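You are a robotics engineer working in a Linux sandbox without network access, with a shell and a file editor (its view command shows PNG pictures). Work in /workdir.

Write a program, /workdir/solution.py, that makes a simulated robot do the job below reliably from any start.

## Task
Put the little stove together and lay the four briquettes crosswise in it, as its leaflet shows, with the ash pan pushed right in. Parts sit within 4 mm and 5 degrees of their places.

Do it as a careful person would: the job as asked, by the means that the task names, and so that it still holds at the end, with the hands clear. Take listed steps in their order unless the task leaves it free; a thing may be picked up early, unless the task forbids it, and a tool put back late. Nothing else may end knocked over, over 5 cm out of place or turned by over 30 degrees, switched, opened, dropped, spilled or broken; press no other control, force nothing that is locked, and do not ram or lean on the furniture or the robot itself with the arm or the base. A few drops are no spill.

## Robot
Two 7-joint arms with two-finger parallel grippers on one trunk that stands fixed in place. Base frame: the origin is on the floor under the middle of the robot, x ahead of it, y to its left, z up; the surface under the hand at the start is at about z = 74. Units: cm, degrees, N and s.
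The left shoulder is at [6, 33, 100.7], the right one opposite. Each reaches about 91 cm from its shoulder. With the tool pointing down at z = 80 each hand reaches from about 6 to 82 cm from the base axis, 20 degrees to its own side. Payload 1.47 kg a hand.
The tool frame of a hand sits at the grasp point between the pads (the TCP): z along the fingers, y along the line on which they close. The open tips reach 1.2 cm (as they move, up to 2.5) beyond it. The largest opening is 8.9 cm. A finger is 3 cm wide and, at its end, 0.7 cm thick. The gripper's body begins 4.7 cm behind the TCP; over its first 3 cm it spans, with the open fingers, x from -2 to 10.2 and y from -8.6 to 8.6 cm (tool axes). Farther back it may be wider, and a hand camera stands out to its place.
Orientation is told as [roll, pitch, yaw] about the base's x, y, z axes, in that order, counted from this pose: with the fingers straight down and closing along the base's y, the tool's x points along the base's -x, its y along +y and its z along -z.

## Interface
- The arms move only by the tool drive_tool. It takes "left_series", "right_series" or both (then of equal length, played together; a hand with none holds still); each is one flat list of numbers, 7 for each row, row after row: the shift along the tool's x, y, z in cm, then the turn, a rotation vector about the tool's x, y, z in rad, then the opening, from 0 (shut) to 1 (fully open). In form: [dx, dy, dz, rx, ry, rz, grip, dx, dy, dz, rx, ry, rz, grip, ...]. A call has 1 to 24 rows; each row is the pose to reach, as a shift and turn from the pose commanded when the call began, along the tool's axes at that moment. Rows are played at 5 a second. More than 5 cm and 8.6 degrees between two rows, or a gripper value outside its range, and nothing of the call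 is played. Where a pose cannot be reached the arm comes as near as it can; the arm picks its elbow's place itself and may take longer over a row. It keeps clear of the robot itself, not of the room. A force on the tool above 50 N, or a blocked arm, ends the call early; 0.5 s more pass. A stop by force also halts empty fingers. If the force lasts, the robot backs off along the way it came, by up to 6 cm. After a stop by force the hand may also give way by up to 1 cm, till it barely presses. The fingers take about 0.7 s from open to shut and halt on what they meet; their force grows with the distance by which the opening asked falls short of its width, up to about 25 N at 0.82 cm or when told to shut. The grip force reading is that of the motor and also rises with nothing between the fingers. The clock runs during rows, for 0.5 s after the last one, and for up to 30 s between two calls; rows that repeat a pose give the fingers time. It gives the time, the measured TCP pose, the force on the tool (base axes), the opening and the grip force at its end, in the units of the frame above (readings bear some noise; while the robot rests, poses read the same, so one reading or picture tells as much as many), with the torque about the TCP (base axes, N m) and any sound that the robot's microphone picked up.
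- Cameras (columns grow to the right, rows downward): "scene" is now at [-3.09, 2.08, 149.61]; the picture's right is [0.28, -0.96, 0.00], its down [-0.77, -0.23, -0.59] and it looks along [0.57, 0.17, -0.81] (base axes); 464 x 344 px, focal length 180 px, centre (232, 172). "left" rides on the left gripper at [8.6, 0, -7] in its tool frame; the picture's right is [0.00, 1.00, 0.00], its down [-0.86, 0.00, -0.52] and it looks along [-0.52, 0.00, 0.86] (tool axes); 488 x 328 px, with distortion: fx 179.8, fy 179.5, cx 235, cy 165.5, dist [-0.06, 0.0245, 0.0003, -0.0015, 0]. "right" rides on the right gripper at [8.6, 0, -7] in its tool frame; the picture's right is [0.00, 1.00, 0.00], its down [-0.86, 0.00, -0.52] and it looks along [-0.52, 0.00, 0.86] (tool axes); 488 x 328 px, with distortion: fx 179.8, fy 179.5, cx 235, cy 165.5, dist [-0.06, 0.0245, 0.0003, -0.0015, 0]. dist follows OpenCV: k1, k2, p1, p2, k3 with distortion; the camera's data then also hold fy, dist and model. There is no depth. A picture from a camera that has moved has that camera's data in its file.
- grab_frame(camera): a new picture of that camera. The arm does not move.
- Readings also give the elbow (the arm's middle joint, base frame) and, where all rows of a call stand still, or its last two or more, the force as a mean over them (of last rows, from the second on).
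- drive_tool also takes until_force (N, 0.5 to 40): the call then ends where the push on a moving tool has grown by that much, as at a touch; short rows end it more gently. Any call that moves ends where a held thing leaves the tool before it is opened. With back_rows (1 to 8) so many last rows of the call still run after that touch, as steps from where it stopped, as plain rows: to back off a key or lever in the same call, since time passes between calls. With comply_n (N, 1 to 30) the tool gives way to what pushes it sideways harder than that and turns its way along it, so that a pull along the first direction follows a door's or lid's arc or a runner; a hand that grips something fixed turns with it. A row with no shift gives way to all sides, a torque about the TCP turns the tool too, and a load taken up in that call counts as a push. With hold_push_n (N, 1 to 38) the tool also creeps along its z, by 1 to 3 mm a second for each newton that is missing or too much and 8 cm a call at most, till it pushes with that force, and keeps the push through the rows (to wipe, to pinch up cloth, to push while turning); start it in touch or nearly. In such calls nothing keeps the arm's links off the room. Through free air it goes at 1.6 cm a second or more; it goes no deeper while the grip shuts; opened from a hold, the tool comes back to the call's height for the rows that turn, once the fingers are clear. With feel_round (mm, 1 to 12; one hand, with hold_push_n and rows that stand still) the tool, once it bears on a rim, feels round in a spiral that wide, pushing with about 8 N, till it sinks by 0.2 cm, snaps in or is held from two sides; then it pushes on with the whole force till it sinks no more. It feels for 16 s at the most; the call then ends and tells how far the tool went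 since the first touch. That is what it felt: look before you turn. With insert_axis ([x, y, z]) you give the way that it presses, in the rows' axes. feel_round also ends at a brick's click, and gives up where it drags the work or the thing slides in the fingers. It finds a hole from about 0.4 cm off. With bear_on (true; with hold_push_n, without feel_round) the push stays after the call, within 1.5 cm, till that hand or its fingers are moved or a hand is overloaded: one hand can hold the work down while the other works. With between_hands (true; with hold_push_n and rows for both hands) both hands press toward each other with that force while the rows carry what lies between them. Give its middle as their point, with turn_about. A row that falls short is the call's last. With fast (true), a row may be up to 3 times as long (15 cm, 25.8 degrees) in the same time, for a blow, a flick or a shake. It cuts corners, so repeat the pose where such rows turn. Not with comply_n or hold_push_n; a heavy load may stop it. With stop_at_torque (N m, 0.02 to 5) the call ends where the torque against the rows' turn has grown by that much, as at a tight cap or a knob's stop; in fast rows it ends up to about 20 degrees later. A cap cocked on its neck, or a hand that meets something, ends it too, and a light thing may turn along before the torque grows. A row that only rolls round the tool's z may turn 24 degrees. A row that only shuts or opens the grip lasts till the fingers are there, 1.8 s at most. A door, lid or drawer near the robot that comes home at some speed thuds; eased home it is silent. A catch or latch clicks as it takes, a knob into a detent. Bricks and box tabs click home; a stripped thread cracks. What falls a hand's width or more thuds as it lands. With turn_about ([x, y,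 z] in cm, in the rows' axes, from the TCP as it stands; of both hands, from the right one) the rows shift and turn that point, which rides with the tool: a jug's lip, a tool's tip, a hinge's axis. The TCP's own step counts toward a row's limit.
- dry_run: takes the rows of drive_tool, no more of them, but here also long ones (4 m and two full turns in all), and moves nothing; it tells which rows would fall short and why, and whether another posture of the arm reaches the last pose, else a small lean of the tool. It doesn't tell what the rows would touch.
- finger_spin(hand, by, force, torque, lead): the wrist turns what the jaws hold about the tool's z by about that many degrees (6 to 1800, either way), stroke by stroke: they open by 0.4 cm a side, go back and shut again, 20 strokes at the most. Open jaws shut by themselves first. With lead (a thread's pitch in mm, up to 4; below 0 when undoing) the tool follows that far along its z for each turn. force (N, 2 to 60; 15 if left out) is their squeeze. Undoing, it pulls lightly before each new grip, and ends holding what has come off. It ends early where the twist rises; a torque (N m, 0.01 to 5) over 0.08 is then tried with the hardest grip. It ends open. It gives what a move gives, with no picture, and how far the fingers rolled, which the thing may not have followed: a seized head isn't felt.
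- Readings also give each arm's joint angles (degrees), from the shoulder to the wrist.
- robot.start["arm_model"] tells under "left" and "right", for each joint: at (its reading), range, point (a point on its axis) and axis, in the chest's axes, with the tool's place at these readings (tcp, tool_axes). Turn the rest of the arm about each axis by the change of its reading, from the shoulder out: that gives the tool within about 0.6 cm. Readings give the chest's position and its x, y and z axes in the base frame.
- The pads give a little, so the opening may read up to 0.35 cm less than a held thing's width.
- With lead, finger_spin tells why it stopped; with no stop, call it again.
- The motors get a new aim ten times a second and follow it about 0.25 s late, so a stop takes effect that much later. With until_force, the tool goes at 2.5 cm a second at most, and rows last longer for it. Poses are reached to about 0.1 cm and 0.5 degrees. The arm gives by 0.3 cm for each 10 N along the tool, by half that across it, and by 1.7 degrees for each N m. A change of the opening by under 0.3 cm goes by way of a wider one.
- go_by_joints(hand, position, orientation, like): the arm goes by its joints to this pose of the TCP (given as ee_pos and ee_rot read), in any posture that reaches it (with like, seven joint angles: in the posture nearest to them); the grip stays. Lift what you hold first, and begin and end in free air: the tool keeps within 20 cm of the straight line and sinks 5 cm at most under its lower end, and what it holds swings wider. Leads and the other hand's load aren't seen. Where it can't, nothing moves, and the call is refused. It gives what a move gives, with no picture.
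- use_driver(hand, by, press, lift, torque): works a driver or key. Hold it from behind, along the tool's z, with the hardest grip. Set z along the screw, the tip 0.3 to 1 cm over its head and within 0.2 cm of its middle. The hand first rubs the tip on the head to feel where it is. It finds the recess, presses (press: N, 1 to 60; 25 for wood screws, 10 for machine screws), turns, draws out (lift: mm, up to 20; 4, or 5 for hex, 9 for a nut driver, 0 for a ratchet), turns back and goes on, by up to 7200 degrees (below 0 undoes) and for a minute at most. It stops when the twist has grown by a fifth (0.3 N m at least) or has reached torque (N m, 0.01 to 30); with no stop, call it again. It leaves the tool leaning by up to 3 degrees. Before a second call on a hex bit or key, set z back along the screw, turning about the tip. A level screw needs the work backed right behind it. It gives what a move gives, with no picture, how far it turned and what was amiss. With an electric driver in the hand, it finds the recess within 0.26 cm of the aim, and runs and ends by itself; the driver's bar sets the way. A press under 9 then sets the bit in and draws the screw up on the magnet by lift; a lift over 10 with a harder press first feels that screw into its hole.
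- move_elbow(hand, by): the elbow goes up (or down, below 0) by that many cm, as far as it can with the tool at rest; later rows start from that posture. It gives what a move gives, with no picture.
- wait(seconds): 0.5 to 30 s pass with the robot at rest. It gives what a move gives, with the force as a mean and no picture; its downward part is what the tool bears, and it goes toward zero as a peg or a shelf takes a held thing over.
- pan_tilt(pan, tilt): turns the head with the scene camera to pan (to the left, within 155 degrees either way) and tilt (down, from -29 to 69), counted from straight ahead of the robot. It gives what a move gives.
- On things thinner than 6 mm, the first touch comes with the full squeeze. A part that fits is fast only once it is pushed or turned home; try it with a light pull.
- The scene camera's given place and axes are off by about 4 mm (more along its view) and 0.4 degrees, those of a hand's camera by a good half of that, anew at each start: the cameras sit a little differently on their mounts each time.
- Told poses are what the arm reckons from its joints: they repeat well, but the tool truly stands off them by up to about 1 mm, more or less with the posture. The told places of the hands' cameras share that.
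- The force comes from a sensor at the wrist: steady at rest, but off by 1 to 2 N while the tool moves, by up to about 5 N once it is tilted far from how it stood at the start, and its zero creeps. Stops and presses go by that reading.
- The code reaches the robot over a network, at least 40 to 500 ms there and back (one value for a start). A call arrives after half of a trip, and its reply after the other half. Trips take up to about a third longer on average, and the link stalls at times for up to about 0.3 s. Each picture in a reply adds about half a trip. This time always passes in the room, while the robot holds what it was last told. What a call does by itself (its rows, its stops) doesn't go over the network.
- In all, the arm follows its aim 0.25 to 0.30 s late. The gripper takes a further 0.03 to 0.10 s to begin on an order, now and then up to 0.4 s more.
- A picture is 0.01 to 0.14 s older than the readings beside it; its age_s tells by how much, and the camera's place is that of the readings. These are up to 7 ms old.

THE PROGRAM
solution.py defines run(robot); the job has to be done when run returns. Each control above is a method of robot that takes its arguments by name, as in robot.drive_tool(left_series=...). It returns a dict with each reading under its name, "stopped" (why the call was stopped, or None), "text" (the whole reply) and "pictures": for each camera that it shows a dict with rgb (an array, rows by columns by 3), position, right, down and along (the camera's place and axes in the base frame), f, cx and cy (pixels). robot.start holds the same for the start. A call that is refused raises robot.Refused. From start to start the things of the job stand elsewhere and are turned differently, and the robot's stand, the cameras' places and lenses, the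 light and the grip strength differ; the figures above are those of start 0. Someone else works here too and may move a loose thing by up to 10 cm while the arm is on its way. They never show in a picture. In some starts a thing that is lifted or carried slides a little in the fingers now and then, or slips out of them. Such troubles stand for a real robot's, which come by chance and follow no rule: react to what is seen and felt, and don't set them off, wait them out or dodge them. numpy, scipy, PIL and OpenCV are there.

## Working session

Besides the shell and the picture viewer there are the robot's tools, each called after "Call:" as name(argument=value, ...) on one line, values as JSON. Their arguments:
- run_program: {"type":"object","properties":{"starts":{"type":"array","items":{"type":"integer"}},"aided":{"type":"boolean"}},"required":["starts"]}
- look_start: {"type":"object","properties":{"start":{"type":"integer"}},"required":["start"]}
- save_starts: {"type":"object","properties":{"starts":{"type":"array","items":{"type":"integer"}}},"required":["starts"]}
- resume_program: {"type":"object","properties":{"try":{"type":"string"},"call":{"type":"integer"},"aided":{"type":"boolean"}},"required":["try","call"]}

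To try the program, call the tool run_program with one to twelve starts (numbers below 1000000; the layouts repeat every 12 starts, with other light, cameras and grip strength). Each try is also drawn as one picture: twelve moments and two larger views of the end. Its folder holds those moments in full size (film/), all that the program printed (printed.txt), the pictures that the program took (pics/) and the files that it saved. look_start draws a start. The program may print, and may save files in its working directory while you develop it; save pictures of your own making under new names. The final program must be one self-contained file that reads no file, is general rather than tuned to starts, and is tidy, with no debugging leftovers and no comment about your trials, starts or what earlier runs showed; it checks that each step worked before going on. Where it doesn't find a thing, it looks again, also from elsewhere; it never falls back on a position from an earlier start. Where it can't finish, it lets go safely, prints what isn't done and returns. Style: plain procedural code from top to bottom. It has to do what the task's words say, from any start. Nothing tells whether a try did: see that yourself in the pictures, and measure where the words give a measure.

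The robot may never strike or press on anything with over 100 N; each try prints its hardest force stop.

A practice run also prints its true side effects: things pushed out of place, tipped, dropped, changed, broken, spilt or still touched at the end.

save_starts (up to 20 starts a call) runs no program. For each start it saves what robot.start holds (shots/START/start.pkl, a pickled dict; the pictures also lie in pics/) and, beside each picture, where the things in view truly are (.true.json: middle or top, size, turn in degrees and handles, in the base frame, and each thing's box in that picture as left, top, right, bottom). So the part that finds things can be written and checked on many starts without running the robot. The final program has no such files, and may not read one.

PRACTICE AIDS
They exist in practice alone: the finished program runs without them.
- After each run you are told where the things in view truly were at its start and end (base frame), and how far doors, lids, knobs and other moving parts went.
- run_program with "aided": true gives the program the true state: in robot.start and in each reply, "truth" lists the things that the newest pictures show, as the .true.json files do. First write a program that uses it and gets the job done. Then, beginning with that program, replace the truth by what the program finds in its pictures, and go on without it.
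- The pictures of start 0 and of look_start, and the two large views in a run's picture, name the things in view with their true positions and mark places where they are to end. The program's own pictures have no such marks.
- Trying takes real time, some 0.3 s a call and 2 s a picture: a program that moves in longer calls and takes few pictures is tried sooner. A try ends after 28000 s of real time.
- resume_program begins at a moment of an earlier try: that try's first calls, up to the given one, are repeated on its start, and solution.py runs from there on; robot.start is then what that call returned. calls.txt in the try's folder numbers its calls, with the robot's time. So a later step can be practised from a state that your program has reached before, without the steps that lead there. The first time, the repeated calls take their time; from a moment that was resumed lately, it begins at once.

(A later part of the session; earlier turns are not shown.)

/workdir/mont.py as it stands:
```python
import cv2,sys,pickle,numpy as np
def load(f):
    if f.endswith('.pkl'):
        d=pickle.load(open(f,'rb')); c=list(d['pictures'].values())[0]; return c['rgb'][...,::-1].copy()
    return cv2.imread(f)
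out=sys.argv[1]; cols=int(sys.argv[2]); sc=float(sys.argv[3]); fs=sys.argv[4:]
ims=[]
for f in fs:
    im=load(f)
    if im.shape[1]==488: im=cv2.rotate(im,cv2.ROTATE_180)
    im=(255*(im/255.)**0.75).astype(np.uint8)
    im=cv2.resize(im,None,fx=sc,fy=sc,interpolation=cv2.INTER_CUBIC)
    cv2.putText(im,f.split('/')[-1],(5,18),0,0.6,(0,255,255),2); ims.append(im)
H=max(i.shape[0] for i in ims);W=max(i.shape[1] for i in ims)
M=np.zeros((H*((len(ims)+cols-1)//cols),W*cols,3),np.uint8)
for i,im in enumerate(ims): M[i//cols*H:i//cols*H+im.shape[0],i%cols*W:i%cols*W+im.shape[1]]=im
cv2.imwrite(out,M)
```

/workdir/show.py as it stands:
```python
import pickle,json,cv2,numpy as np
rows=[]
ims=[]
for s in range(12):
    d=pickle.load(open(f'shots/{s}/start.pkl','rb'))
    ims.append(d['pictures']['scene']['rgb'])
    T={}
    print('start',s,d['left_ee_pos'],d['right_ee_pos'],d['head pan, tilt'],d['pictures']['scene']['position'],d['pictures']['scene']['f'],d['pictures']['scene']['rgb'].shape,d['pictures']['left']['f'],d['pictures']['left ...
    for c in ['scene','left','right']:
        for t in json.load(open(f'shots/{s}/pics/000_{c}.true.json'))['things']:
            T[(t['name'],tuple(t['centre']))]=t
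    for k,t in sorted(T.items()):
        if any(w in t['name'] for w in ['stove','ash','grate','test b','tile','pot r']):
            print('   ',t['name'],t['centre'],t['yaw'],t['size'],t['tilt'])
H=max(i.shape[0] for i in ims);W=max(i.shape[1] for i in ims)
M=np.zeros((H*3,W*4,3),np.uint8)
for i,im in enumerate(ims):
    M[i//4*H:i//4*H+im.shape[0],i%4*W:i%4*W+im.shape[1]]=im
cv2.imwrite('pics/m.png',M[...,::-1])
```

```bash
cd /workdir && python3 show.py && cat shots/0/pics/000_scene.true.json | head -120 && ls runs/* | head -80 && cat exp4.py explib.py
```

```text
start 0 [47.17, 64.14, 103.49] [56.74, -32.92, 101.23] [16.3, 53.8] [ -3.09   2.08 149.61] 180.2 (344, 464, 3) 179.8 (328, 488, 3)
    ash pan [43.0, 5.4, 75.8] -88.0 [12.4, 17.7, 3.6] 0
    grate [53.6, 32.6, 74.8] 162.0 [13.7, 10.1, 1.7] 0
    narrow clay tile [66.9, 29.5, 79.0] -90.0 [12.0, 1.2, 8.5] 0
    narrow clay tile [70.3, 29.5, 79.0] -90.0 [12.0, 1.2, 8.5] 0
    pot rest [41.2, -17.4, 75.0] -117.0 [5.9, 16.6, 2.0] 0
    pot rest [61.8, -23.7, 75.0] -176.0 [5.9, 16.6, 2.0] 0
    stove frame [67.8, -1.0, 81.5] -95.0 [17.2, 19.1, 15.1] 0
    test briquette [72.0, -25.9, 75.7] 0.0 [10.0, 3.5, 3.5] 0
    test briquette [72.5, -20.2, 75.7] -176.0 [10.0, 3.5, 3.5] 0
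    test briquette [74.2, -14.2, 75.7] 6.0 [10.0, 3.5, 3.5] 0
    test briquette [74.7, -32.4, 75.7] -170.0 [10.0, 3.5, 3.5] 0
    wide clay tile [73.7, 29.5, 79.0] -90.0 [13.6, 1.2, 8.5] 0
    wide clay tile [77.1, 29.5, 79.0] -90.0 [13.6, 1.2, 8.5] 0
start 1 [34.47, 61.19, 107.52] [37.31, -11.86, 107.57] [6.8, 54.1] [ -2.88   0.88 149.58] 240.6 (344, 464, 3) 179.8 (328, 488, 3)
    ash pan [41.7, 25.3, 75.8] -79.0 [12.4, 17.7, 3.6] 0
    grate [46.4, 46.9, 74.8] -16.0 [13.7, 10.1, 1.7] 0
    narrow clay tile [65.5, 36.0, 79.0] -76.0 [12.0, 1.2, 8.5] 0
    narrow clay tile [68.8, 36.8, 79.0] -76.0 [12.0, 1.2, 8.5] 0
    pot rest [47.1, -11.4, 75.0] 22.0 [5.9, 16.6, 2.0] 0
    pot rest [60.1, -14.1, 75.0] -167.0 [5.9, 16.6, 2.0] 0
    stove frame [63.5, 8.5, 81.5] -87.0 [17.2, 19.1, 15.1] 0
    test briquette [71.6, -10.3, 75.7] -179.0 [10.0, 3.5, 3.5] 0
    test briquette [72.1, -16.2, 75.7] -5.0 [10.0, 3.5, 3.5] 0
    test briquette [72.8, -4.5, 75.7] -3.0 [10.0, 3.5, 3.5] 0
    test briquette [74.6, -22.7, 75.7] -171.0 [10.0, 3.5, 3.5] 0
    wide clay tile [72.2, 37.6, 79.0] -76.0 [13.6, 1.2, 8.5] 0
    wide clay tile [75.5, 38.4, 79.0] -76.0 [13.6, 1.2, 8.5] 0
start 2 [33.91, 61.67, 111.06] [43.01, -17.08, 107.77] [13.0, 55.7] [ -3.18   1.62 149.37] 237.5 (344, 464, 3) 179.8 (328, 488, 3)
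    ash pan [42.8, 14.8, 75.8] -89.0 [12.4, 17.7, 3.6] 0
    grate [32.1, 32.0, 74.8] -167.0 [13.7, 10.1, 1.7] 0
    narrow clay tile [60.3, 37.3, 79.0] -108.0 [12.0, 1.2, 8.5] 0
    narrow clay tile [63.5, 36.3, 79.0] -108.0 [12.0, 1.2, 8.5] 0
    pot rest [33.8, -1.0, 75.0] 52.0 [5.9, 16.6, 2.0] 0
    pot rest [58.1, -9.3, 75.0] 150.0 [5.9, 16.6, 2.0] 0
    stove frame [65.8, 10.5, 81.5] -91.0 [17.2, 19.1, 15.1] 0
    test briquette [70.8, -24.4, 75.7] -178.0 [10.0, 3.5, 3.5] 0
    test briquette [71.9, -3.6, 75.7] -2.0 [10.0, 3.5, 3.5] 0
    test briquette [73.0, -15.3, 75.7] 3.0 [10.0, 3.5, 3.5] 0
    test briquette [73.3, -9.4, 75.7] 179.0 [10.0, 3.5, 3.5] 0
    wide clay tile [66.8, 35.3, 79.0] -108.0 [13.6, 1.2, 8.5] 0
    wide clay tile [70.0, 34.3, 79.0] -108.0 [13.6, 1.2, 8.5] 0
start 3 [45.51, 66.27, 105.54] [40.72, -21.87, 105.68] [9.5, 52.3] [ -2.75   1.25 149.8 ] 200.8 (344, 464, 3) 179.8 (328, 488, 3)
    ash pan [39.3, 14.8, 75.8] -48.0 [12.4, 17.7, 3.6] 0
    grate [50.9, 39.8, 74.8] 165.0 [13.7, 10.1, 1.7] 0
    narrow clay tile [64.7, 25.3, 79.0] -67.0 [12.0, 1.2, 8.5] 0
    narrow clay tile [67.8, 26.7, 79.0] -67.0 [12.0, 1.2, 8.5] 0
    pot rest [42.6, -8.4, 75.0] 93.0 [5.9, 16.6, 2.0] 0
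    pot rest [58.2, -16.8, 75.0] -161.0 [5.9, 16.6, 2.0] 0
    stove frame [66.2, 2.8, 81.5] -89.0 [17.2, 19.1, 15.1] 0
    test briquette [71.4, -27.6, 75.7] -170.0 [10.0, 3.5, 3.5] 0
    test briquette [72.0, -9.3, 75.7] 0.0 [10.0, 3.5, 3.5] 0
    test briquette [72.9, -14.9, 75.7] 175.0 [10.0, 3.5, 3.5] 0
    test briquette [75.6, -20.7, 75.7] 2.0 [10.0, 3.5, 3.5] 0
    wide clay tile [70.9, 28.0, 79.0] -67.0 [13.6, 1.2, 8.5] 0
    wide clay tile [74.1, 29.4, 79.0] -67.0 [13.6, 1.2, 8.5] 0
start 4 [37.99, 57.14, 109.28] [38.89, -25.05, 106.77] [13.9, 58.8] [ -3.53   1.64 148.99] 218.9 (344, 464, 3) 179.8 (328, 488, 3)
    ash pan [43.6, 17.7, 75.8] 141.0 [12.4, 17.7, 3.6] 0
    grate [53.1, 39.4, 74.8] 7.0 [13.7, 10.1, 1.7] 0
    narrow clay tile [66.2, 30.2, 79.0] -91.0 [12.0, 1.2, 8.5] 0
    narrow clay tile [69.6, 30.1, 79.0] -91.0 [12.0, 1.2, 8.5] 0
    pot rest [37.0, -15.4, 75.0] 104.0 [5.9, 16.6, 2.0] 0
    pot rest [53.6, -22.2, 75.0] 172.0 [5.9, 16.6, 2.0] 0
    stove frame [66.5, -1.3, 81.5] -96.0 [17.2, 19.1, 15.1] 0
    test briquette [70.9, -33.6, 75.7] -173.0 [10.0, 3.5, 3.5] 0
    test briquette [72.0, -14.3, 75.7] 0.0 [10.0, 3.5, 3.5] 0
    test briquette [72.2, -20.3, 75.7] 176.0 [10.0, 3.5, 3.5] 0
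    test briquette [74.1, -26.0, 75.7] 3.0 [10.0, 3.5, 3.5] 0
    wide clay tile [73.0, 30.0, 79.0] -91.0 [13.6, 1.2, 8.5] 0
    wide clay tile [76.4, 29.9, 79.0] -91.0 [13.6, 1.2, 8.5] 0
start 5 [38.07, 56.93, 109.37] [39.8, -23.61, 105.51] [10.1, 51.8] [ -2.71   1.34 149.88] 180.9 (344, 464, 3) 179.8 (328, 488, 3)
    ash pan [45.8, 14.1, 75.8] -99.0 [12.4, 17.7, 3.6] 0
    grate [43.6, 34.2, 74.8] -155.0 [13.7, 10.1, 1.7] 0
    narrow clay tile [66.9, 29.5, 79.0] -90.0 [12.0, 1.2, 8.5] 0
    narrow clay tile [70.3, 29.5, 79.0] -90.0 [12.0, 1.2, 8.5] 0
    pot rest [43.4, -2.8, 75.0] -66.0 [5.9, 16.6, 2.0] 0
    pot rest [48.8, -25.8, 75.0] -8.0 [5.9, 16.6, 2.0] 0
    stove frame [67.5, -1.2, 81.5] -93.0 [17.2, 19.1, 15.1] 0
    test briquette [59.7, -29.6, 75.7] -169.0 [10.0, 3.5, 3.5] 0
    test briquette [70.2, -20.2, 75.7] -178.0 [10.0, 3.5, 3.5] 0
    test briquette [72.0, -25.9, 75.7] 0.0 [10.0, 3.5, 3.5] 0
    test briquette [73.6, -14.7, 75.7] 3.0 [10.0, 3.5, 3.5] 0
    wide clay tile [73.7, 29.5, 79.0] -90.0 [13.6, 1.2, 8.5] 0
    wide clay tile [77.1, 29.5, 79.0] -90.0 [13.6, 1.2, 8.5] 0
start 6 [32.45, 63.05, 108.1] [36.78, -13.53, 111.27] [16.9, 49.5] [ -2.71   2.27 150.19] 224.5 (344, 464, 3) 179.8 (328, 488, 3)
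    ash pan [54.7, 27.0, 75.8] -90.0 [12.4, 17.7, 3.6] 0
    grate [49.3, 45.7, 74.8] 134.0 [13.7, 10.1, 1.7] 0
    narrow clay tile [66.9, 39.5, 79.0] -90.0 [12.0, 1.2, 8.5] 0
    narrow clay tile [70.3, 39.5, 79.0] -90.0 [12.0, 1.2, 8.5] 0
    pot rest [39.2, 7.0, 75.0] -19.0 [5.9, 16.6, 2.0] 0
    pot rest [48.8, -15.3, 75.0] 28.0 [5.9, 16.6, 2.0] 0
    stove frame [65.3, 9.0, 81.5] -90.0 [17.2, 19.1, 15.1] 0
    test briquette [60.1, -18.7, 75.7] -81.0 [10.0, 3.5, 3.5] 0
    test briquette [64.8, -3.9, 75.7] -11.0 [10.0, 3.5, 3.5] 0
    test briquette [72.0, -21.7, 75.7] -180.0 [10.0, 3.5, 3.5] 0
    test briquette [73.1, -13.3, 75.7] -109.0 [10.0, 3.5, 3.5] 0
    wide clay tile [73.7, 39.5, 79.0] -90.0 [13.6, 1.2, 8.5] 0
    wide clay tile [77.1, 39.5, 79.0] -90.0 [13.6, 1.2, 8.5] 0
start 7 [38.09, 56.96, 108.86] [42.38, -18.5, 105.39] [0.0, 42.2] [ -1.76   0.   151.22] 204.9 (344, 464, 3) 179.8 (328, 488, 3)
    ash pan [54.7, 17.0, 75.8] -90.0 [12.4, 17.7, 3.6] 0
    grate [52.1, 35.9, 74.8] 144.0 [13.7, 10.1, 1.7] 0
    narrow clay tile [66.9, 29.5, 79.0] -90.0 [12.0, 1.2, 8.5] 0
    narrow clay tile [70.3, 29.5, 79.0] -90.0 [12.0, 1.2, 8.5] 0
    pot rest [46.1, -30.7, 75.0] 114.0 [5.9, 16.6, 2.0] 0
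    pot rest [59.6, -23.0, 75.0] -180.0 [5.9, 16.6, 2.0] 0
    stove frame [49.3, -1.3, 81.5] -178.0 [17.2, 19.1, 15.1] 0
    test briquette [72.0, -31.7, 75.7] -180.0 [10.0, 3.5, 3.5] 0
    test briquette [72.0, -25.9, 75.7] 0.0 [10.0, 3.5, 3.5] 0
    test briquette [72.0, -20.1, 75.7] -180.0 [10.0, 3.5, 3.5] 0
    test briquette [73.6, -9.2, 75.7] 84.0 [10.0, 3.5, 3.5] 0
    wide clay tile [73.7, 29.5, 79.0] -90.0 [13.6, 1.2, 8.5] 0
    wide clay tile [77.1, 29.5, 79.0] -90.0 [13.6, 1.2, 8.5] 0
start 8 [41.25, 52.02, 106.5] [38.58, -25.51, 109.23] [1.1, 53.8] [ -2.79   0.15 149.62] 182.2 (344, 464, 3) 179.8 (328, 488, 3)
    ash pan [54.7, 7.0, 75.8] -90.0 [12.4, 17.7, 3.6] 0
    grate [53.8, 28.0, 74.8] 145.0 [13.7, 10.1, 1.7] 0
    narrow clay tile [66.9, 19.5, 79.0] -90.0 [12.0, 1.2, 8.5] 0
    narrow clay tile [70.3, 19.5, 79.0] -90.0 [12.0, 1.2, 8.5] 0
    pot rest [59.6, -33.0, 75.0] -180.0 [5.9, 16.6, 2.0] 0
    pot rest [71.4, -9.2, 75.0] -176.0 [5.9, 16.6, 2.0] 0
    stove frame [50.8, -11.9, 81.5] -15.0 [17.2, 19.1, 15.1] 0
    test briquette [72.0, -41.7, 75.7] -180.0 [10.0, 3.5, 3.5] 0
    test briquette [72.0, -35.9, 75.7] 0.0 [10.0, 3.5, 3.5] 0
    test briquette [72.0, -30.1, 75.7] -180.0 [10.0, 3.5, 3.5] 0
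    test briquette [72.0, -24.3, 75.7] 0.0 [10.0, 3.5, 3.5] 0
    wide clay tile [73.7, 19.5, 79.0] -90.0 [13.6, 1.2, 8.5] 0
    wide clay tile [77.1, 19.5, 79.0] -90.0 [13.6, 1.2, 8.5] 0
start 9 [34.37, 61.23, 104.94] [37.35, -11.66, 109.05] [12.2, 48.4] [ -2.45   1.68 150.34] 225.5 (344, 464, 3) 179.8 (328, 488, 3)
    ash pan [55.8, 30.7, 75.8] -90.0 [12.4, 17.7, 3.6] 0
    grate [55.6, 49.5, 74.8] -53.0 [13.7, 10.1, 1.7] 0
    narrow clay tile [68.4, 39.8, 79.0] -91.0 [12.0, 1.2, 8.5] 0
    narrow clay tile [71.8, 39.8, 79.0] -91.0 [12.0, 1.2, 8.5] 0
    pot rest [41.0, 2.7, 75.0] -28.0 [5.9, 16.6, 2.0] 0
    pot rest [51.2, -14.8, 75.0] -98.0 [5.9, 16.6, 2.0] 0
    stove frame [66.4, 8.2, 81.5] -89.0 [17.2, 19.1, 15.1] 0
    test briquette [58.8, -5.0, 75.7] 168.0 [10.0, 3.5, 3.5] 0
    test briquette [67.0, -21.7, 75.7] -176.0 [10.0, 3.5, 3.5] 0
    test briquette [72.0, -4.3, 75.7] 0.0 [10.0, 3.5, 3.5] 0
    test briquette [74.3, -15.0, 75.7] 7.0 [10.0, 3.5, 3.5] 0
    wide clay tile [75.2, 39.7, 79.0] -91.0 [13.6, 1.2, 8.5] 0
    wide clay tile [78.6, 39.7, 79.0] -91.0 [13.6, 1.2, 8.5] 0
start 10 [34.3, 61.37, 104.78] [37.65, -10.87, 109.4] [9.1, 49.7] [ -2.49   1.23 150.16] 232.3 (344, 464, 3) 179.8 (328, 488, 3)
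    ash pan [54.2, 28.5, 75.8] -83.0 [12.4, 17.7, 3.6] 0
    grate [55.4, 46.2, 74.8] 140.0 [13.7, 10.1, 1.7] 0
    narrow clay tile [67.3, 39.3, 79.0] -90.0 [12.0, 1.2, 8.5] 0
    narrow clay tile [70.7, 39.3, 79.0] -90.0 [12.0, 1.2, 8.5] 0
    pot rest [38.9, -12.3, 75.0] -12.0 [5.9, 16.6, 2.0] 0
    pot rest [55.2, -13.2, 75.0] 57.0 [5.9, 16.6, 2.0] 0
    stove frame [66.1, 9.2, 81.5] -98.0 [17.2, 19.1, 15.1] 0
    test briquette [73.5, -10.1, 75.7] 177.0 [10.0, 3.5, 3.5] 0
    test briquette [74.0, -17.0, 75.7] -17.0 [10.0, 3.5, 3.5] 0
    test briquette [74.9, -24.8, 75.7] 178.0 [10.0, 3.5, 3.5] 0
    test briquette [75.8, -4.4, 75.7] 3.0 [10.0, 3.5, 3.5] 0
    wide clay tile [74.1, 39.3, 79.0] -90.0 [13.6, 1.2, 8.5] 0
    wide clay tile [77.5, 39.3, 79.0] -90.0 [13.6, 1.2, 8.5] 0
start 11 [33.15, 62.44, 106.83] [43.22, -16.6, 101.03] [6.9, 56.8] [ -3.17   0.86 149.23] 231.8 (344, 464, 3) 179.8 (328, 488, 3)
    ash pan [47.1, 22.9, 75.8] 164.0 [12.4, 17.7, 3.6] 0
    grate [52.9, 40.4, 74.8] -4.0 [13.7, 10.1, 1.7] 0
    narrow clay tile [66.2, 38.4, 79.0] -89.0 [12.0, 1.2, 8.5] 0
    narrow clay tile [69.6, 38.5, 79.0] -89.0 [12.0, 1.2, 8.5] 0
    pot rest [41.0, 1.6, 75.0] 148.0 [5.9, 16.6, 2.0] 0
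    pot rest [56.1, -15.9, 75.0] 2.0 [5.9, 16.6, 2.0] 0
    stove frame [67.4, 18.4, 81.5] -170.0 [17.2, 19.1, 15.1] 0
    test briquette [69.7, -23.2, 75.7] 169.0 [10.0, 3.5, 3.5] 0
    test briquette [71.2, -10.0, 75.7] 171.0 [10.0, 3.5, 3.5] 0
    test briquette [72.3, -16.1, 75.7] 1.0 [10.0, 3.5, 3.5] 0
    test briquette [72.5, -1.9, 75.7] 8.0 [10.0, 3.5, 3.5] 0
    wide clay tile [73.0, 38.5, 79.0] -89.0 [13.6, 1.2, 8.5] 0
    wide clay tile [76.4, 38.6, 79.0] -89.0 [13.6, 1.2, 8.5] 0
{"time_s": 0.0, "things": [{"name": "stove frame", "centre": [67.8, -1.0, 81.5], "size": [17.2, 19.1, 15.1], "yaw": -95.0, "tilt": 0, "foot_top_z": [74.0, 89.1], "box": [256, 120, 300, 171]}, {"name": "ash pan", "centre": [43.0, 5.4, 75.8], "size": [12.4, 17.7, 3.6], "yaw": -88.0, "tilt": 0, "foot_top_z": [74.0, 77.6], "box": [239, 169, 268, 204]}, {"name": "grate", "centre": [53.6, 32.6, 74.8], "size": [13.7, 10.1, 1.7], "yaw": 162.0, "tilt": 0, "foot_top_z": [74.0, 75.7], "box": [193, 148, 223, 173]}, {"name": "test briquette", "centre": [74.2, -14.2, 75.7], "size": [10.0, 3.5, 3.5], "yaw": 6.0, "tilt": 0, "foot_top_z": [74.0, 77.5], "box": [297, 141, 304, 158]}, {"name": "test briquette", "centre": [72.5, -20.2, 75.7], "size": [10.0, 3.5, 3.5], "yaw": -176.0, "tilt": 0, "foot_top_z": [74.0, 77.5], "box": [307, 145, 316, 162]}, {"name": "test briquette", "centre": [72.0, -25.9, 75.7], "size": [10.0, 3.5, 3.5], "yaw": 0.0, "tilt": 0, "foot_top_z": [74.0, 77.5], "box": [318, 148, 326, 165]}, {"name": "test briquette", "centre": [74.7, -32.4, 75.7], "size": [10.0, 3.5, 3.5], "yaw": -170.0, "tilt": 0, "foot_top_z": [74.0, 77.5], "box": [330, 147, 341, 164]}, {"name": "narrow clay tile", "centre": [66.9, 29.5, 79.0], "size": [12.0, 1.2, 8.5], "yaw": -90.0, "tilt": 0, "foot_top_z": [74.8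, 83.3], "box": [210, 130, 232, 146]}, {"name": "narrow clay tile", "centre": [70.3, 29.5, 79.0], "size": [12.0, 1.2, 8.5], "yaw": -90.0, "tilt": 0, "foot_top_z": [74.8, 83.3], "box": [213, 126, 234, 142]}, {"name": "wide clay tile", "centre": [73.7, 29.5, 79.0], "size": [13.6, 1.2, 8.5], "yaw": -90.0, "tilt": 0, "foot_top_z": [74.8, 83.3], "box": [213, 122, 237, 138]}, {"name": "wide clay tile", "centre": [77.1, 29.5, 79.0], "size": [13.6, 1.2, 8.5], "yaw": -90.0, "tilt": 0, "foot_top_z": [74.8, 83.3], "box": [215, 118, 238, 135]}, {"name": "pot rest", "centre": [41.2, -17.4, 75.0], "size": [5.9, 16.6, 2.0], "yaw": -117.0, "tilt": 0, "foot_top_z": [74.0, 76.0], "box": [292, 193, 317, 221]}, {"name": "pot rest", "centre": [61.8, -23.7, 75.0], "size": [5.9, 16.6, 2.0], "yaw": -176.0, "tilt": 0, "foot_top_z": [74.0, 76.0], "box": [300, 164, 335, 180]}, {"name": "press pipe", "centre": [58.5, -40.5, 77.7], "size": [4.1, 4.1, 7.5], "yaw": -90.0, "tilt": 0, "foot_top_z": [74.0, 81.5], "box": [347, 173, 365, 189]}, {"name": "press pipe", "centre": [66.5, -40.0, 77.7], "size": [4.1, 4.1, 7.5], "yaw": -90.0, "tilt": 0, "foot_top_z": [74.0, 81.5], "box": [345, 160, 362, 176]}, {"name": "address label", "centre": [59.5, 75.5, 81.5], "size": [7.6, 11.4, 0.0], "yaw": -90.0, "tilt": 0, "foot_top_z": [81.4, 81.6], "box": [129, 120, 151, 136]}]}runs/002_start1:
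pics

runs/003_start3:
a.pkl
b.pkl
calls.txt
film
film.png
pics
printed.txt
solution.py

runs/004_start8:
calls.txt
film
film.png
pics
printed.txt
solution.py
v01.pkl
v02.pkl
v03.pkl
v04.pkl
v05.pkl
v06.pkl
v07.pkl
v08.pkl
v09.pkl
v10.pkl
v11.pkl
v12.pkl
v13.pkl
v14.pkl
v15.pkl
v16.pkl
v17.pkl
v18.pkl
v19.pkl
v20.pkl
v21.pkl
v22.pkl
v23.pkl
v24.pkl
v25.pkl
v26.pkl
v27.pkl
v28.pkl
v29.pkl
v30.pkl
v31.pkl
v32.pkl
v33.pkl
v34.pkl
v35.pkl

runs/005_start1:
calls.txt
film
film.png
g01.pkl
g02.pkl
g03.pkl
g04.pkl
g05.pkl
g06.pkl
g07.pkl
g08.pkl
g09.pkl
g10.pkl
g11.pkl
g12.pkl
g13.pkl
g14.pkl
g15.pkl
pics
printed.txt
solution.py

runs/006_start3:
def show(tag,h,T=None):
    r=state['reading'];P=tool_pose(h)
    print(tag,r['stopped'],r[h+'_ee_pos'],r[h+'_ee_rot'],'F',r[h+'_wrist_force'],r[h+'_torque'],'op',r[h+'_opening'],r[h+'_gripper_force'],r[h+'_joint angles'],'est',np.round([reach_left(h,P),wrist_of(h,P)[1]],1), '' if T is None else ('err',np.round(P[:3,3]-T[:3,3],2),np.round(turn_of(P@inv(T)),2)))
def truth(h,name):
    r=state['robot'].grab_frame(camera=h)
    print([t for t in r['truth'] if t['name']==name])
def run(robot):
    state.update(robot=robot,reading=robot.start,grip={'left':1,'right':1})
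    h='left'
    F=flat(67.95,2.83,74,-89)
    G=F@flat(-7.3,-5.8,11.3,-90)@DOWN
    U=pose((0,0,9))@G
    move(h,U,width=5);show('over',h,U)
    for i in range(3): move(h,U);show('fix',h,U)
    for d in (0.03,0.06,0.1):
        T=pose((d,0,0))@U;move(h,T);show('small',h,T)
    move(h,G,until_force=6);show('down',h,G)
    call('wait',seconds=1);show('w',h)
    set_grip(h,0);show('grip',h);truth(h,'stove frame')
    move(h,pose((0,0,3))@G,step=0.7);show('lift',h)
    call('wait',seconds=1);show('w',h);truth(h,'stove frame');robot.grab_frame(camera='scene')
    T=pose((-8,2,3))@G@pose(turn=(0,0,35))
    move(h,T,step=2);show('carry',h,T);truth(h,'stove frame')
    r=move(h,pose((0,0,-3.2))@T,step=0.4);show('set',h);print(state['reading']['text'])
    set_grip(h,5);move(h,pose((0,0,9))@T);truth(h,'stove frame')
    print(robot.dry_run(left_series=[0,0,-3,0,0,0,1, 30,0,-3,0,0,0,1, 0,0,-3,0,0,3,1]))
    r=robot.go_by_joints(hand='left',position=[35,45,105],orientation=[0,0,-90],like=[-20,0,0,100,0,80,70]);state['reading']=r;show('joints',h)
import numpy as np, cv2, pickle
from scipy.spatial.transform import Rotation as Rot
R0=np.diag([-1.,1,-1])
CAMP=np.array([8.6,0,-7.])
CAMR=np.array([[0,1,0],[-0.856,0,-0.517],[-0.517,0,0.856]]).T
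S={}
def rpy(r,p,y): return Rot.from_euler('xyz',[r,p,y],degrees=True).as_matrix()@R0
def pose(h): return np.array(S['r'][h+'_ee_pos'],float), rpy(*S['r'][h+'_ee_rot'])
def move(robot,h,p,R,g=None,step=4.5,**kw):
    if g is None: g=S.get('g'+h,1.0)
    S['g'+h]=g
    for it in range(4):
        p0,Rc=pose(h)
        d=Rc.T@(np.array(p,float)-p0); w=Rot.from_matrix(Rc.T@R).as_rotvec()
        n=int(max(1,np.ceil(np.linalg.norm(d)/step),np.ceil(np.degrees(np.linalg.norm(w))/8)))
        rows=[]
        for i in range(1,min(n,24)+1): rows+=list(d*i/n)+list(w*i/n)+[g]
        r=robot.drive_tool(**{h+'_series':[float(x) for x in rows]},**kw); S['r']=r
        if r['stopped']: print('STOP',r['stopped']); break
        if n<=24: break
    p0,Rc=pose(h)
    print(h,'at',p0,S['r'][h+'_ee_rot'],'err',np.round(p0-p,2),round(np.degrees(Rot.from_matrix(Rc.T@R).magnitude()),1),S['r'][h+'_joint angles'])
    return r
def cam_pose(cpos,target,yaw=None):
    a=np.array(target,float)-cpos; a/=np.linalg.norm(a)
    if yaw is None: yaw=np.degrees(np.arctan2(a[1],a[0]))
    right=np.array([-np.sin(np.radians(yaw)),np.cos(np.radians(yaw)),0]); right-=a*(a@right); right/=np.linalg.norm(right)
    Rc=np.array([right,np.cross(a,right),a]).T
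    R=Rc@np.linalg.inv(CAMR); R=Rot.from_matrix(R).as_matrix()
    return np.array(cpos)-R@CAMP,R
def snap(robot,h,name):
    r=robot.grab_frame(camera=h)
    pickle.dump(r,open(name+'.pkl','wb'))
    return r
```

View /workdir/start0/pics/000_scene.png

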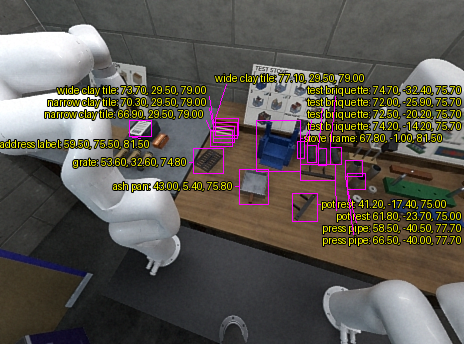

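View /workdir/pics/m.png

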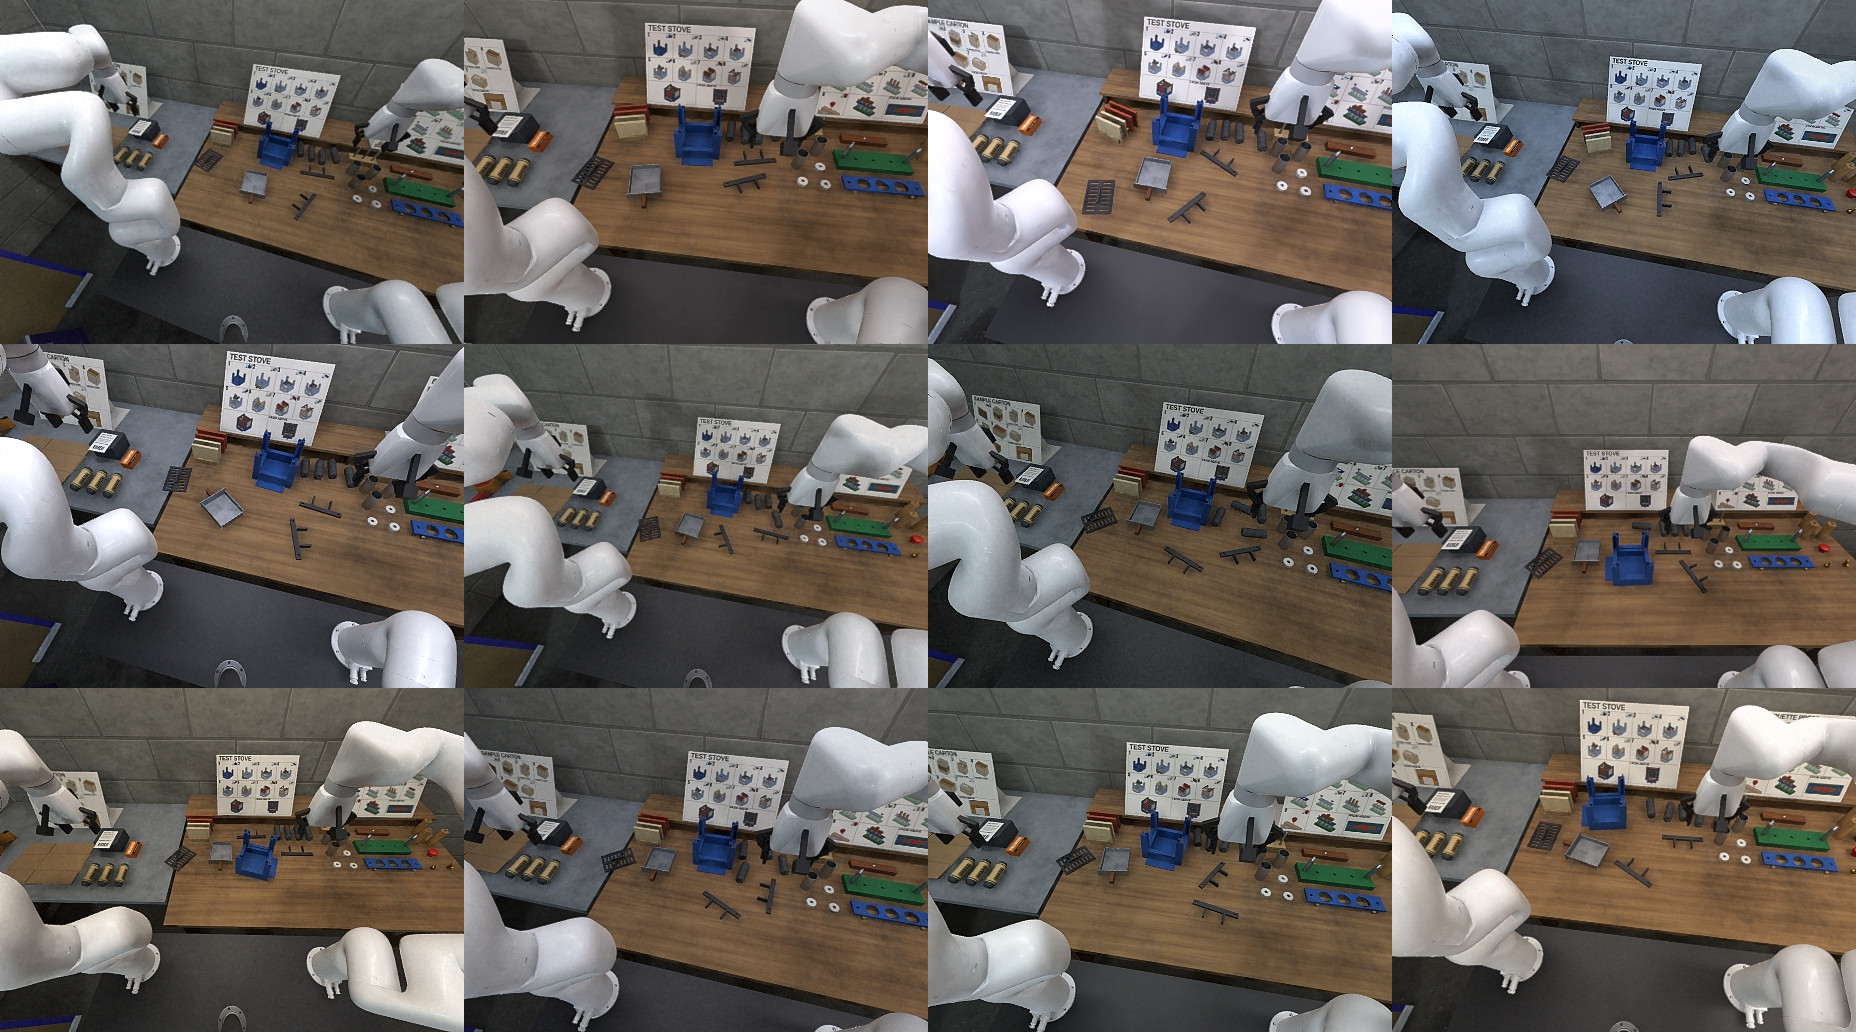

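```bash
cd /workdir && cut -c1-330 runs/006_start3/printed.txt; python3 -c "
import pickle
d=pickle.load(open('shots/0/start.pkl','rb'))
print(d.keys())
for h in ('left','right'):
  print(h)
  m=d['arm_model'][h]
  print(m)
print({k:v for k,v in d['pictures']['left'].items() if k!='rgb'})
"
```

```text
over None [61.96, 9.98, 94.39] [-0.1, 0.0, -179.0] F [0.2, -0.2, 0.1] [0.02, 0.01, 0.0] op 4.99 0.0 [8.3, 28.6, 18.5, 83.6, -9.5, 69.4, 29.0] est [  8.9 -23.4] ('err', array([-0.06, -0.05,  0.09]), array([ 0.1,  0. , -0. ]))
fix None [61.98, 10.08, 94.3] [0.0, 0.0, -178.9] F [-0.1, 0.0, -0.1] [0.0, -0.01, 0.0] op 4.99 0.0 [8.2, 28.6, 18.5, 83.8, -9.4, 69.1, 29.0] est [  8.9 -23.4] ('err', array([-0.04,  0.05,  0.  ]), array([ 0. , -0. ,  0.1]))
fix None [62.1, 9.99, 94.25] [0.0, 0.0, -178.9] F [0.1, 0.0, 0.0] [0.01, 0.02, -0.01] op 4.99 0.0 [8.3, 29.0, 18.5, 83.3, -9.5, 69.3, 29.0] est [  8.8 -23.4] ('err', array([ 0.08, -0.04, -0.05]), array([ 0. , -0. ,  0.1]))
fix None [61.97, 10.06, 94.28] [0.0, 0.0, -178.9] F [-0.1, -0.2, -0.1] [0.03, -0.01, -0.01] op 4.99 0.0 [8.2, 28.6, 18.5, 83.8, -9.4, 69.1, 29.0] est [  8.9 -23.4] ('err', array([-0.05,  0.03, -0.02]), array([ 0. , -0. ,  0.1]))
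small None [62.1, 10.0, 94.39] [0.0, 0.0, -179.4] F [-0.1, 0.1, 0.0] [-0.01, -0.02, 0.0] op 4.99 0.1 [8.2, 28.9, 18.5, 83.2, -9.5, 69.4, 28.5] est [  8.8 -22.9] ('err', array([ 0.05, -0.03,  0.09]), array([ 0. , -0. , -0.4]))
small None [62.08, 10.1, 94.28] [0.0, 0.0, -178.9] F [-0.3, -0.2, 0.2] [0.03, -0.06, 0.0] op 4.99 0.0 [8.2, 28.8, 18.4, 83.6, -9.4, 69.2, 29.0] est [  8.9 -23.3] ('err', array([-0.  ,  0.07, -0.02]), array([ 0. , -0. ,  0.1]))
small None [62.05, 9.96, 94.26] [0.0, 0.0, -178.9] F [-0.1, -0.2, 0.1] [0.02, -0.01, 0.0] op 4.99 0.1 [8.3, 28.9, 18.4, 83.4, -9.5, 69.2, 29.1] est [  8.8 -23.4] ('err', array([-0.07, -0.07, -0.04]), array([ 0. , -0. ,  0.1]))
down None [62.04, 10.03, 85.36] [-0.1, 0.0, -178.9] F [-0.2, -0.1, 0.2] [0.02, -0.03, -0.01] op 4.99 0.0 [8.8, 33.7, 16.9, 90.9, -11.1, 57.1, 30.2] est [ 11.1 -23.4] ('err', array([0.02, 0.  , 0.06]), array([0.1, 0. , 0.1]))
w None [62.04, 10.05, 85.34] [0.0, 0.0, -178.9] F [-0.4, 0.0, -0.1] [0.0, -0.05, -0.01] op 4.99 0.0 [8.7, 33.7, 16.9, 91.0, -11.2, 57.0, 30.2] est [ 11.1 -23.4] 
grip None [62.04, 10.0, 85.34] [0.0, 0.0, -179.0] F [0.0, -1.9, 0.2] [0.12, 0.0, -0.01] op 2.6 20.5 [8.7, 33.7, 17.0, 91.0, -11.1, 57.0, 30.1] est [ 11.1 -23.3] 
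[{'name': 'stove frame', 'centre': [66.2, 2.8, 81.5], 'size': [17.2, 19.1, 15.1], 'yaw': -89.0, 'tilt': 0, 'foot_top_z': [74.0, 89.1]}]
lift None [61.91, 10.27, 87.39] [-0.1, -0.3, -179.2] F [-1.9, 1.5, -16.5] [0.11, 0.0, -0.19] op 2.6 21.0 [8.5, 31.9, 17.2, 90.1, -10.4, 59.8, 29.4] est [ 10.8 -22.9] 
w None [61.88, 10.25, 87.47] [0.0, -0.2, -179.1] F [-2.5, 1.9, -16.6] [-0.04, -0.01, -0.1] op 2.6 21.1 [8.4, 31.7, 17.2, 90.3, -10.3, 59.7, 29.4] est [ 10.9 -23. ] 
[{'name': 'stove frame', 'centre': [66.0, 3.1, 81.7], 'size': [17.2, 19.1, 15.1], 'yaw': -89.0, 'tilt': 0, 'foot_top_z': [74.0, 89.3]}]
carry None [54.52, 11.69, 88.94] [-0.2, 1.3, 146.0] F [5.9, -3.0, -10.8] [-0.01, -0.23, 0.01] op 2.6 21.2 [0.8, 16.5, 24.8, 111.4, -8.6, 52.6, -4.2] est [18.3 10.3] ('err', array([ 0.5 , -0.34,  0.64]), array([-0.56, -1.19,  0.  ]))
[{'name': 'stove frame', 'centre': [59.0, 5.7, 81.5], 'size': [17.2, 19.1, 15.1], 'yaw': -79.0, 'tilt': 0, 'foot_top_z': [74.0, 89.1]}]
set None [54.53, 11.65, 87.16] [0.0, 1.0, 145.5] F [2.5, -2.8, 18.8] [-0.04, 0.22, -0.17] op 2.6 20.9 [1.1, 18.4, 24.4, 112.0, -9.4, 50.6, -4.2] est [18.6 10.8] 
time_s: 26.0
left_ee_pos: [54.53, 11.65, 87.16]
left_ee_rot: [0.0, 1.0, 145.5]
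left_wrist_force: [2.5, -2.8, 18.8]
left_torque: [-0.04, 0.22, -0.17]
left_opening: 2.6
left_gripper_force: 20.9
left_joint angles: [1.1, 18.4, 24.4, 112.0, -9.4, 50.6, -4.2]
left_elbow: [19.69, 30.59, 127.01]
right_ee_pos: [40.7, -21.88, 105.69]
right_ee_rot: [-0.1, 0.0, 0.0]
right_wrist_force: [-0.1, 0.0, 0.2]
right_torque: [-0.01, -0.01, 0.01]
right_opening: 8.89
right_gripper_force: 0.1
right_joint angles: [78.1, -35.3, -45.2, 122.8, -24.4, 84.4, -138.7]
right_elbow: [6.81, -47.38, 126.7]
left joints allow a turn about the tool's z of: [200.0, -190.0]
chest position: [-0.02, -0.01, 100.69]
chest axes: [[1.0, 0.0, 0.0002], [0.0, 1.0, 0.0001], [-0.0002, -0.0001, 1.0]]
head pan, tilt: [9.5, 52.3]
[{'name': 'stove frame', 'centre': [57.9, 5.8, 81.5], 'size': [17.2, 19.1, 15.1], 'yaw': -76.0, 'tilt': 0, 'foot_top_z': [74.0, 89.1]}]
{'stopped': None, 'text': 'left hand would fall short: row 2, 3 (row 2: the arm is stretched; short by 13.6 cm and 0.0 degrees; another posture of the arm reaches the last pose)', 'left hand would fall short': 'row 2, 3 (row 2: the arm is stretched; short by 13.6 cm and 0.0 degrees; another posture of the arm reaches the last po
joints None [34.99, 45.0, 104.99] [0.1, -0.1, -90.0] F [0.0, -0.2, -0.1] [0.02, 0.0, -0.01] op 4.95 0.1 [-29.0, -32.6, 4.9, 132.9, 2.8, 79.7, 64.6] est [ 27.4 -67.5] 
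dict_keys(['stopped', 'text', 'time_s', 'left_ee_pos', 'left_ee_rot', 'left_wrist_force', 'left_torque', 'left_opening', 'left_gripper_force', 'left_joint angles', 'left_elbow', 'right_ee_pos', 'right_ee_rot', 'right_wrist_force', 'right_torque', 'right_opening', 'right_gripper_force', 'right_joint angles', 'right_elbow', 'chest position', 'chest axes', 'head pan, tilt', 'pictures', 'arm_model'])
left
{'at': [-24.56, 7.47, -13.49, 96.98, 1.79, 75.77, 141.6], 'range': [[-175.0, 175.0], [-116.0, 118.0], [-175.0, 175.0], [-3.0, 181.0], [-175.0, 175.0], [-95.0, 178.0], [-175.0, 175.0]], 'point': [[6.0, 33.0, 0.0], [6.0, 33.0, 0.0], [9.47, 34.58, 29.05], [13.56, 37.8, 28.39], [41.23, 59.41, 27.47], [41.23, 59.41, 27.47], [47.19, 64.12, 17.77]], 'axis': [[0.0, 0.0, -1.0], [-0.4156, 0.9096, 0.0], [-0.1183, -0.0541, -0.9915], [-0.6145, 0.7883, 0.0304], [-0.7598, -0.6018, 0.2461], [-0.6209, 0.7839, 0.0], [0.0002, 0.0001, 1.0]], 'slides': [False, False, False, False, False, False, False], 'tcp': [47.18, 64.12, 2.79], 'tool_axes': [[-1.0, 0.0004, 0.0002], [0.0004, 1.0, -0.0001], [-0.0002, -0.0001, -1.0]]}
right
{'at': [109.55, -39.44, -87.02, 100.12, -39.72, 83.99, -151.74], 'range': [[-175.0, 175.0], [-116.0, 118.0], [-175.0, 175.0], [-3.0, 181.0], [-175.0, 175.0], [-95.0, 178.0], [-175.0, 175.0]], 'point': [[6.0, -33.0, 0.0], [6.0, -33.0, 0.0], [12.23, -50.54, 22.63], [17.1, -48.59, 22.8], [49.98, -36.51, 25.2], [49.98, -36.51, 25.2], [56.69, -32.91, 15.51]], 'axis': [[0.0, 0.0, 1.0], [-0.9424, -0.3346, 0.0], [0.2126, -0.5986, 0.7723], [-0.307, 0.7094, 0.6344], [0.8759, 0.4713, -0.1032], [-0.474, 0.8805, -0.0015], [0.002, -0.0006, -1.0]], 'slides': [False, False, False, False, False, False, False], 'tcp': [56.72, -32.92, 0.54], 'tool_axes': [[-1.0, -0.0005, -0.002], [-0.0005, 1.0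, -0.0006], [0.002, -0.0006, -1.0]]}
{'position': array([ 38.54,  64.18, 110.5 ]), 'right': array([-1.2e-03,  1.0e+00,  8.0e-04]), 'down': array([8.559e-01, 6.000e-04, 5.172e-01]), 'along': array([ 0.5172,  0.0013, -0.8559]), 'f': 179.8, 'cx': 235.0, 'cy': 165.5, 'fy': 179.5, 'dist': array([-0.06  ,  0.0245,  0.0003, -0.0015,  0.    ]), 'model': 'radial', 'age_s': 0.051}
```

```bash
cd /workdir && python3 mont.py pics/a.png 4 1 runs/005_start1/g{01,02,03,04,05,06,07,08,09,10,11,12}.pkl && cat exp3.py && python3 -c "
import pickle,numpy as np
from scipy.spatial.transform import Rotation as R
for s in range(12):
  d=pickle.load(open(f'shots/{s}/start.pkl','rb'))
  o=[]
  for h in ('left','right'):
    T=R.from_euler('xyz',d[h+'_ee_rot'],degrees=True).as_matrix()@np.diag([-1,1,-1]);c=d['pictures'][h]
    o+=[np.round(T.T@(c['position']-d[h+'_ee_pos']),2),np.round(T.T@c['along'],3),c['f'],c['cx'],c['cy']]
  print(*o)
"
```

```text
def run(robot):
    S['r']=robot.start
    k=[0]
    def shot(h,tag):
        r=robot.grab_frame(camera=h); k[0]+=1
        r['state']={a:b for a,b in S['r'].items() if a!='pictures'}
        pickle.dump(r,open('g%02d.pkl'%k[0],'wb')); print(k[0],h,tag,S['r']['right_opening'],S['r']['left_opening'])
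    def view(h,c,t,yaw=None):
        p,R=cam_pose(np.array(c,float),t,yaw); move(robot,h,p,R)
    def grip(h,g):
        S['g'+h]=g; S['r']=robot.drive_tool(**{h+'_series':[0,0,0,0,0,0,g]*4})
    move(robot,'right',[42,-12,92],rpy(0,0,0))
    move(robot,'left',[45,45,105],rpy(0,0,-50))
    view('left',[40,20,100],[40,-12,96],-90); 
    for g in (1,0.55,0.25,0):
        grip('right',g); shot('left','side'); shot('right','own')
    move(robot,'right',[42,-12,92],rpy(0,0,-90))
    for g in (0,0.25,0.55,1):
        grip('right',g); shot('left','back')
    move(robot,'right',[42,-12,92],rpy(0,0,-175))
    move(robot,'right',[42,-12,92],rpy(0,0,-270))
    for g in (1,0.25):
        grip('right',g); shot('left','front')
    move(robot,'right',[42,-12,92],rpy(0,0,-225)); shot('left','obl')
[ 8.63  0.04 -7.01] [-0.517  0.001  0.856] 179.8 235.0 165.5 [ 8.6   0.09 -7.05] [-0.517  0.     0.856] 179.8 235.0 165.5
[ 8.63 -0.03 -7.06] [-0.517 -0.001  0.856] 179.8 235.0 165.5 [ 8.63 -0.01 -7.04] [-0.517 -0.     0.856] 179.8 235.0 165.5
[ 8.52  0.03 -7.03] [-0.517  0.     0.856] 179.8 235.0 165.5 [ 8.54  0.03 -7.01] [-0.518 -0.     0.856] 179.8 235.0 165.5
[ 8.6   0.   -7.07] [-0.516 -0.     0.857] 179.8 235.0 165.5 [ 8.6   0.01 -7.05] [-0.516  0.     0.857] 179.8 235.0 165.5
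[ 8.61  0.04 -7.04] [-0.517 -0.001  0.856] 179.8 235.0 165.5 [ 8.55  0.06 -7.05] [-0.517  0.     0.856] 179.8 235.0 165.5
[ 8.61 -0.03 -7.04] [-0.518 -0.     0.856] 179.8 235.0 165.5 [ 8.6   0.02 -7.04] [-0.517 -0.001  0.856] 179.8 235.0 165.5
[ 8.49 -0.01 -7.07] [-0.519 -0.     0.855] 179.8 235.0 165.5 [ 8.52 -0.04 -7.05] [-0.519  0.001  0.855] 179.8 235.0 165.5
[ 8.62  0.02 -7.05] [-0.518  0.001  0.855] 179.8 235.0 165.5 [ 8.56  0.04 -7.06] [-0.517  0.001  0.856] 179.8 235.0 165.5
[ 8.55  0.06 -7.05] [-0.518 -0.001  0.855] 179.8 235.0 165.5 [ 8.57  0.03 -7.06] [-0.518 -0.     0.856] 179.8 235.0 165.5
[ 8.49  0.03 -7.06] [-0.516 -0.001  0.856] 179.8 235.0 165.5 [ 8.49 -0.01 -7.05] [-0.516 -0.001  0.856] 179.8 235.0 165.5
[ 8.52  0.03 -7.03] [-0.517  0.002  0.856] 179.8 235.0 165.5 [ 8.53 -0.01 -7.03] [-0.518  0.001  0.856] 179.8 235.0 165.5
[ 8.5   0.03 -7.03] [-0.518 -0.     0.855] 179.8 235.0 165.5 [ 8.52  0.   -7.05] [-0.518 -0.     0.855] 179.8 235.0 165.5
```

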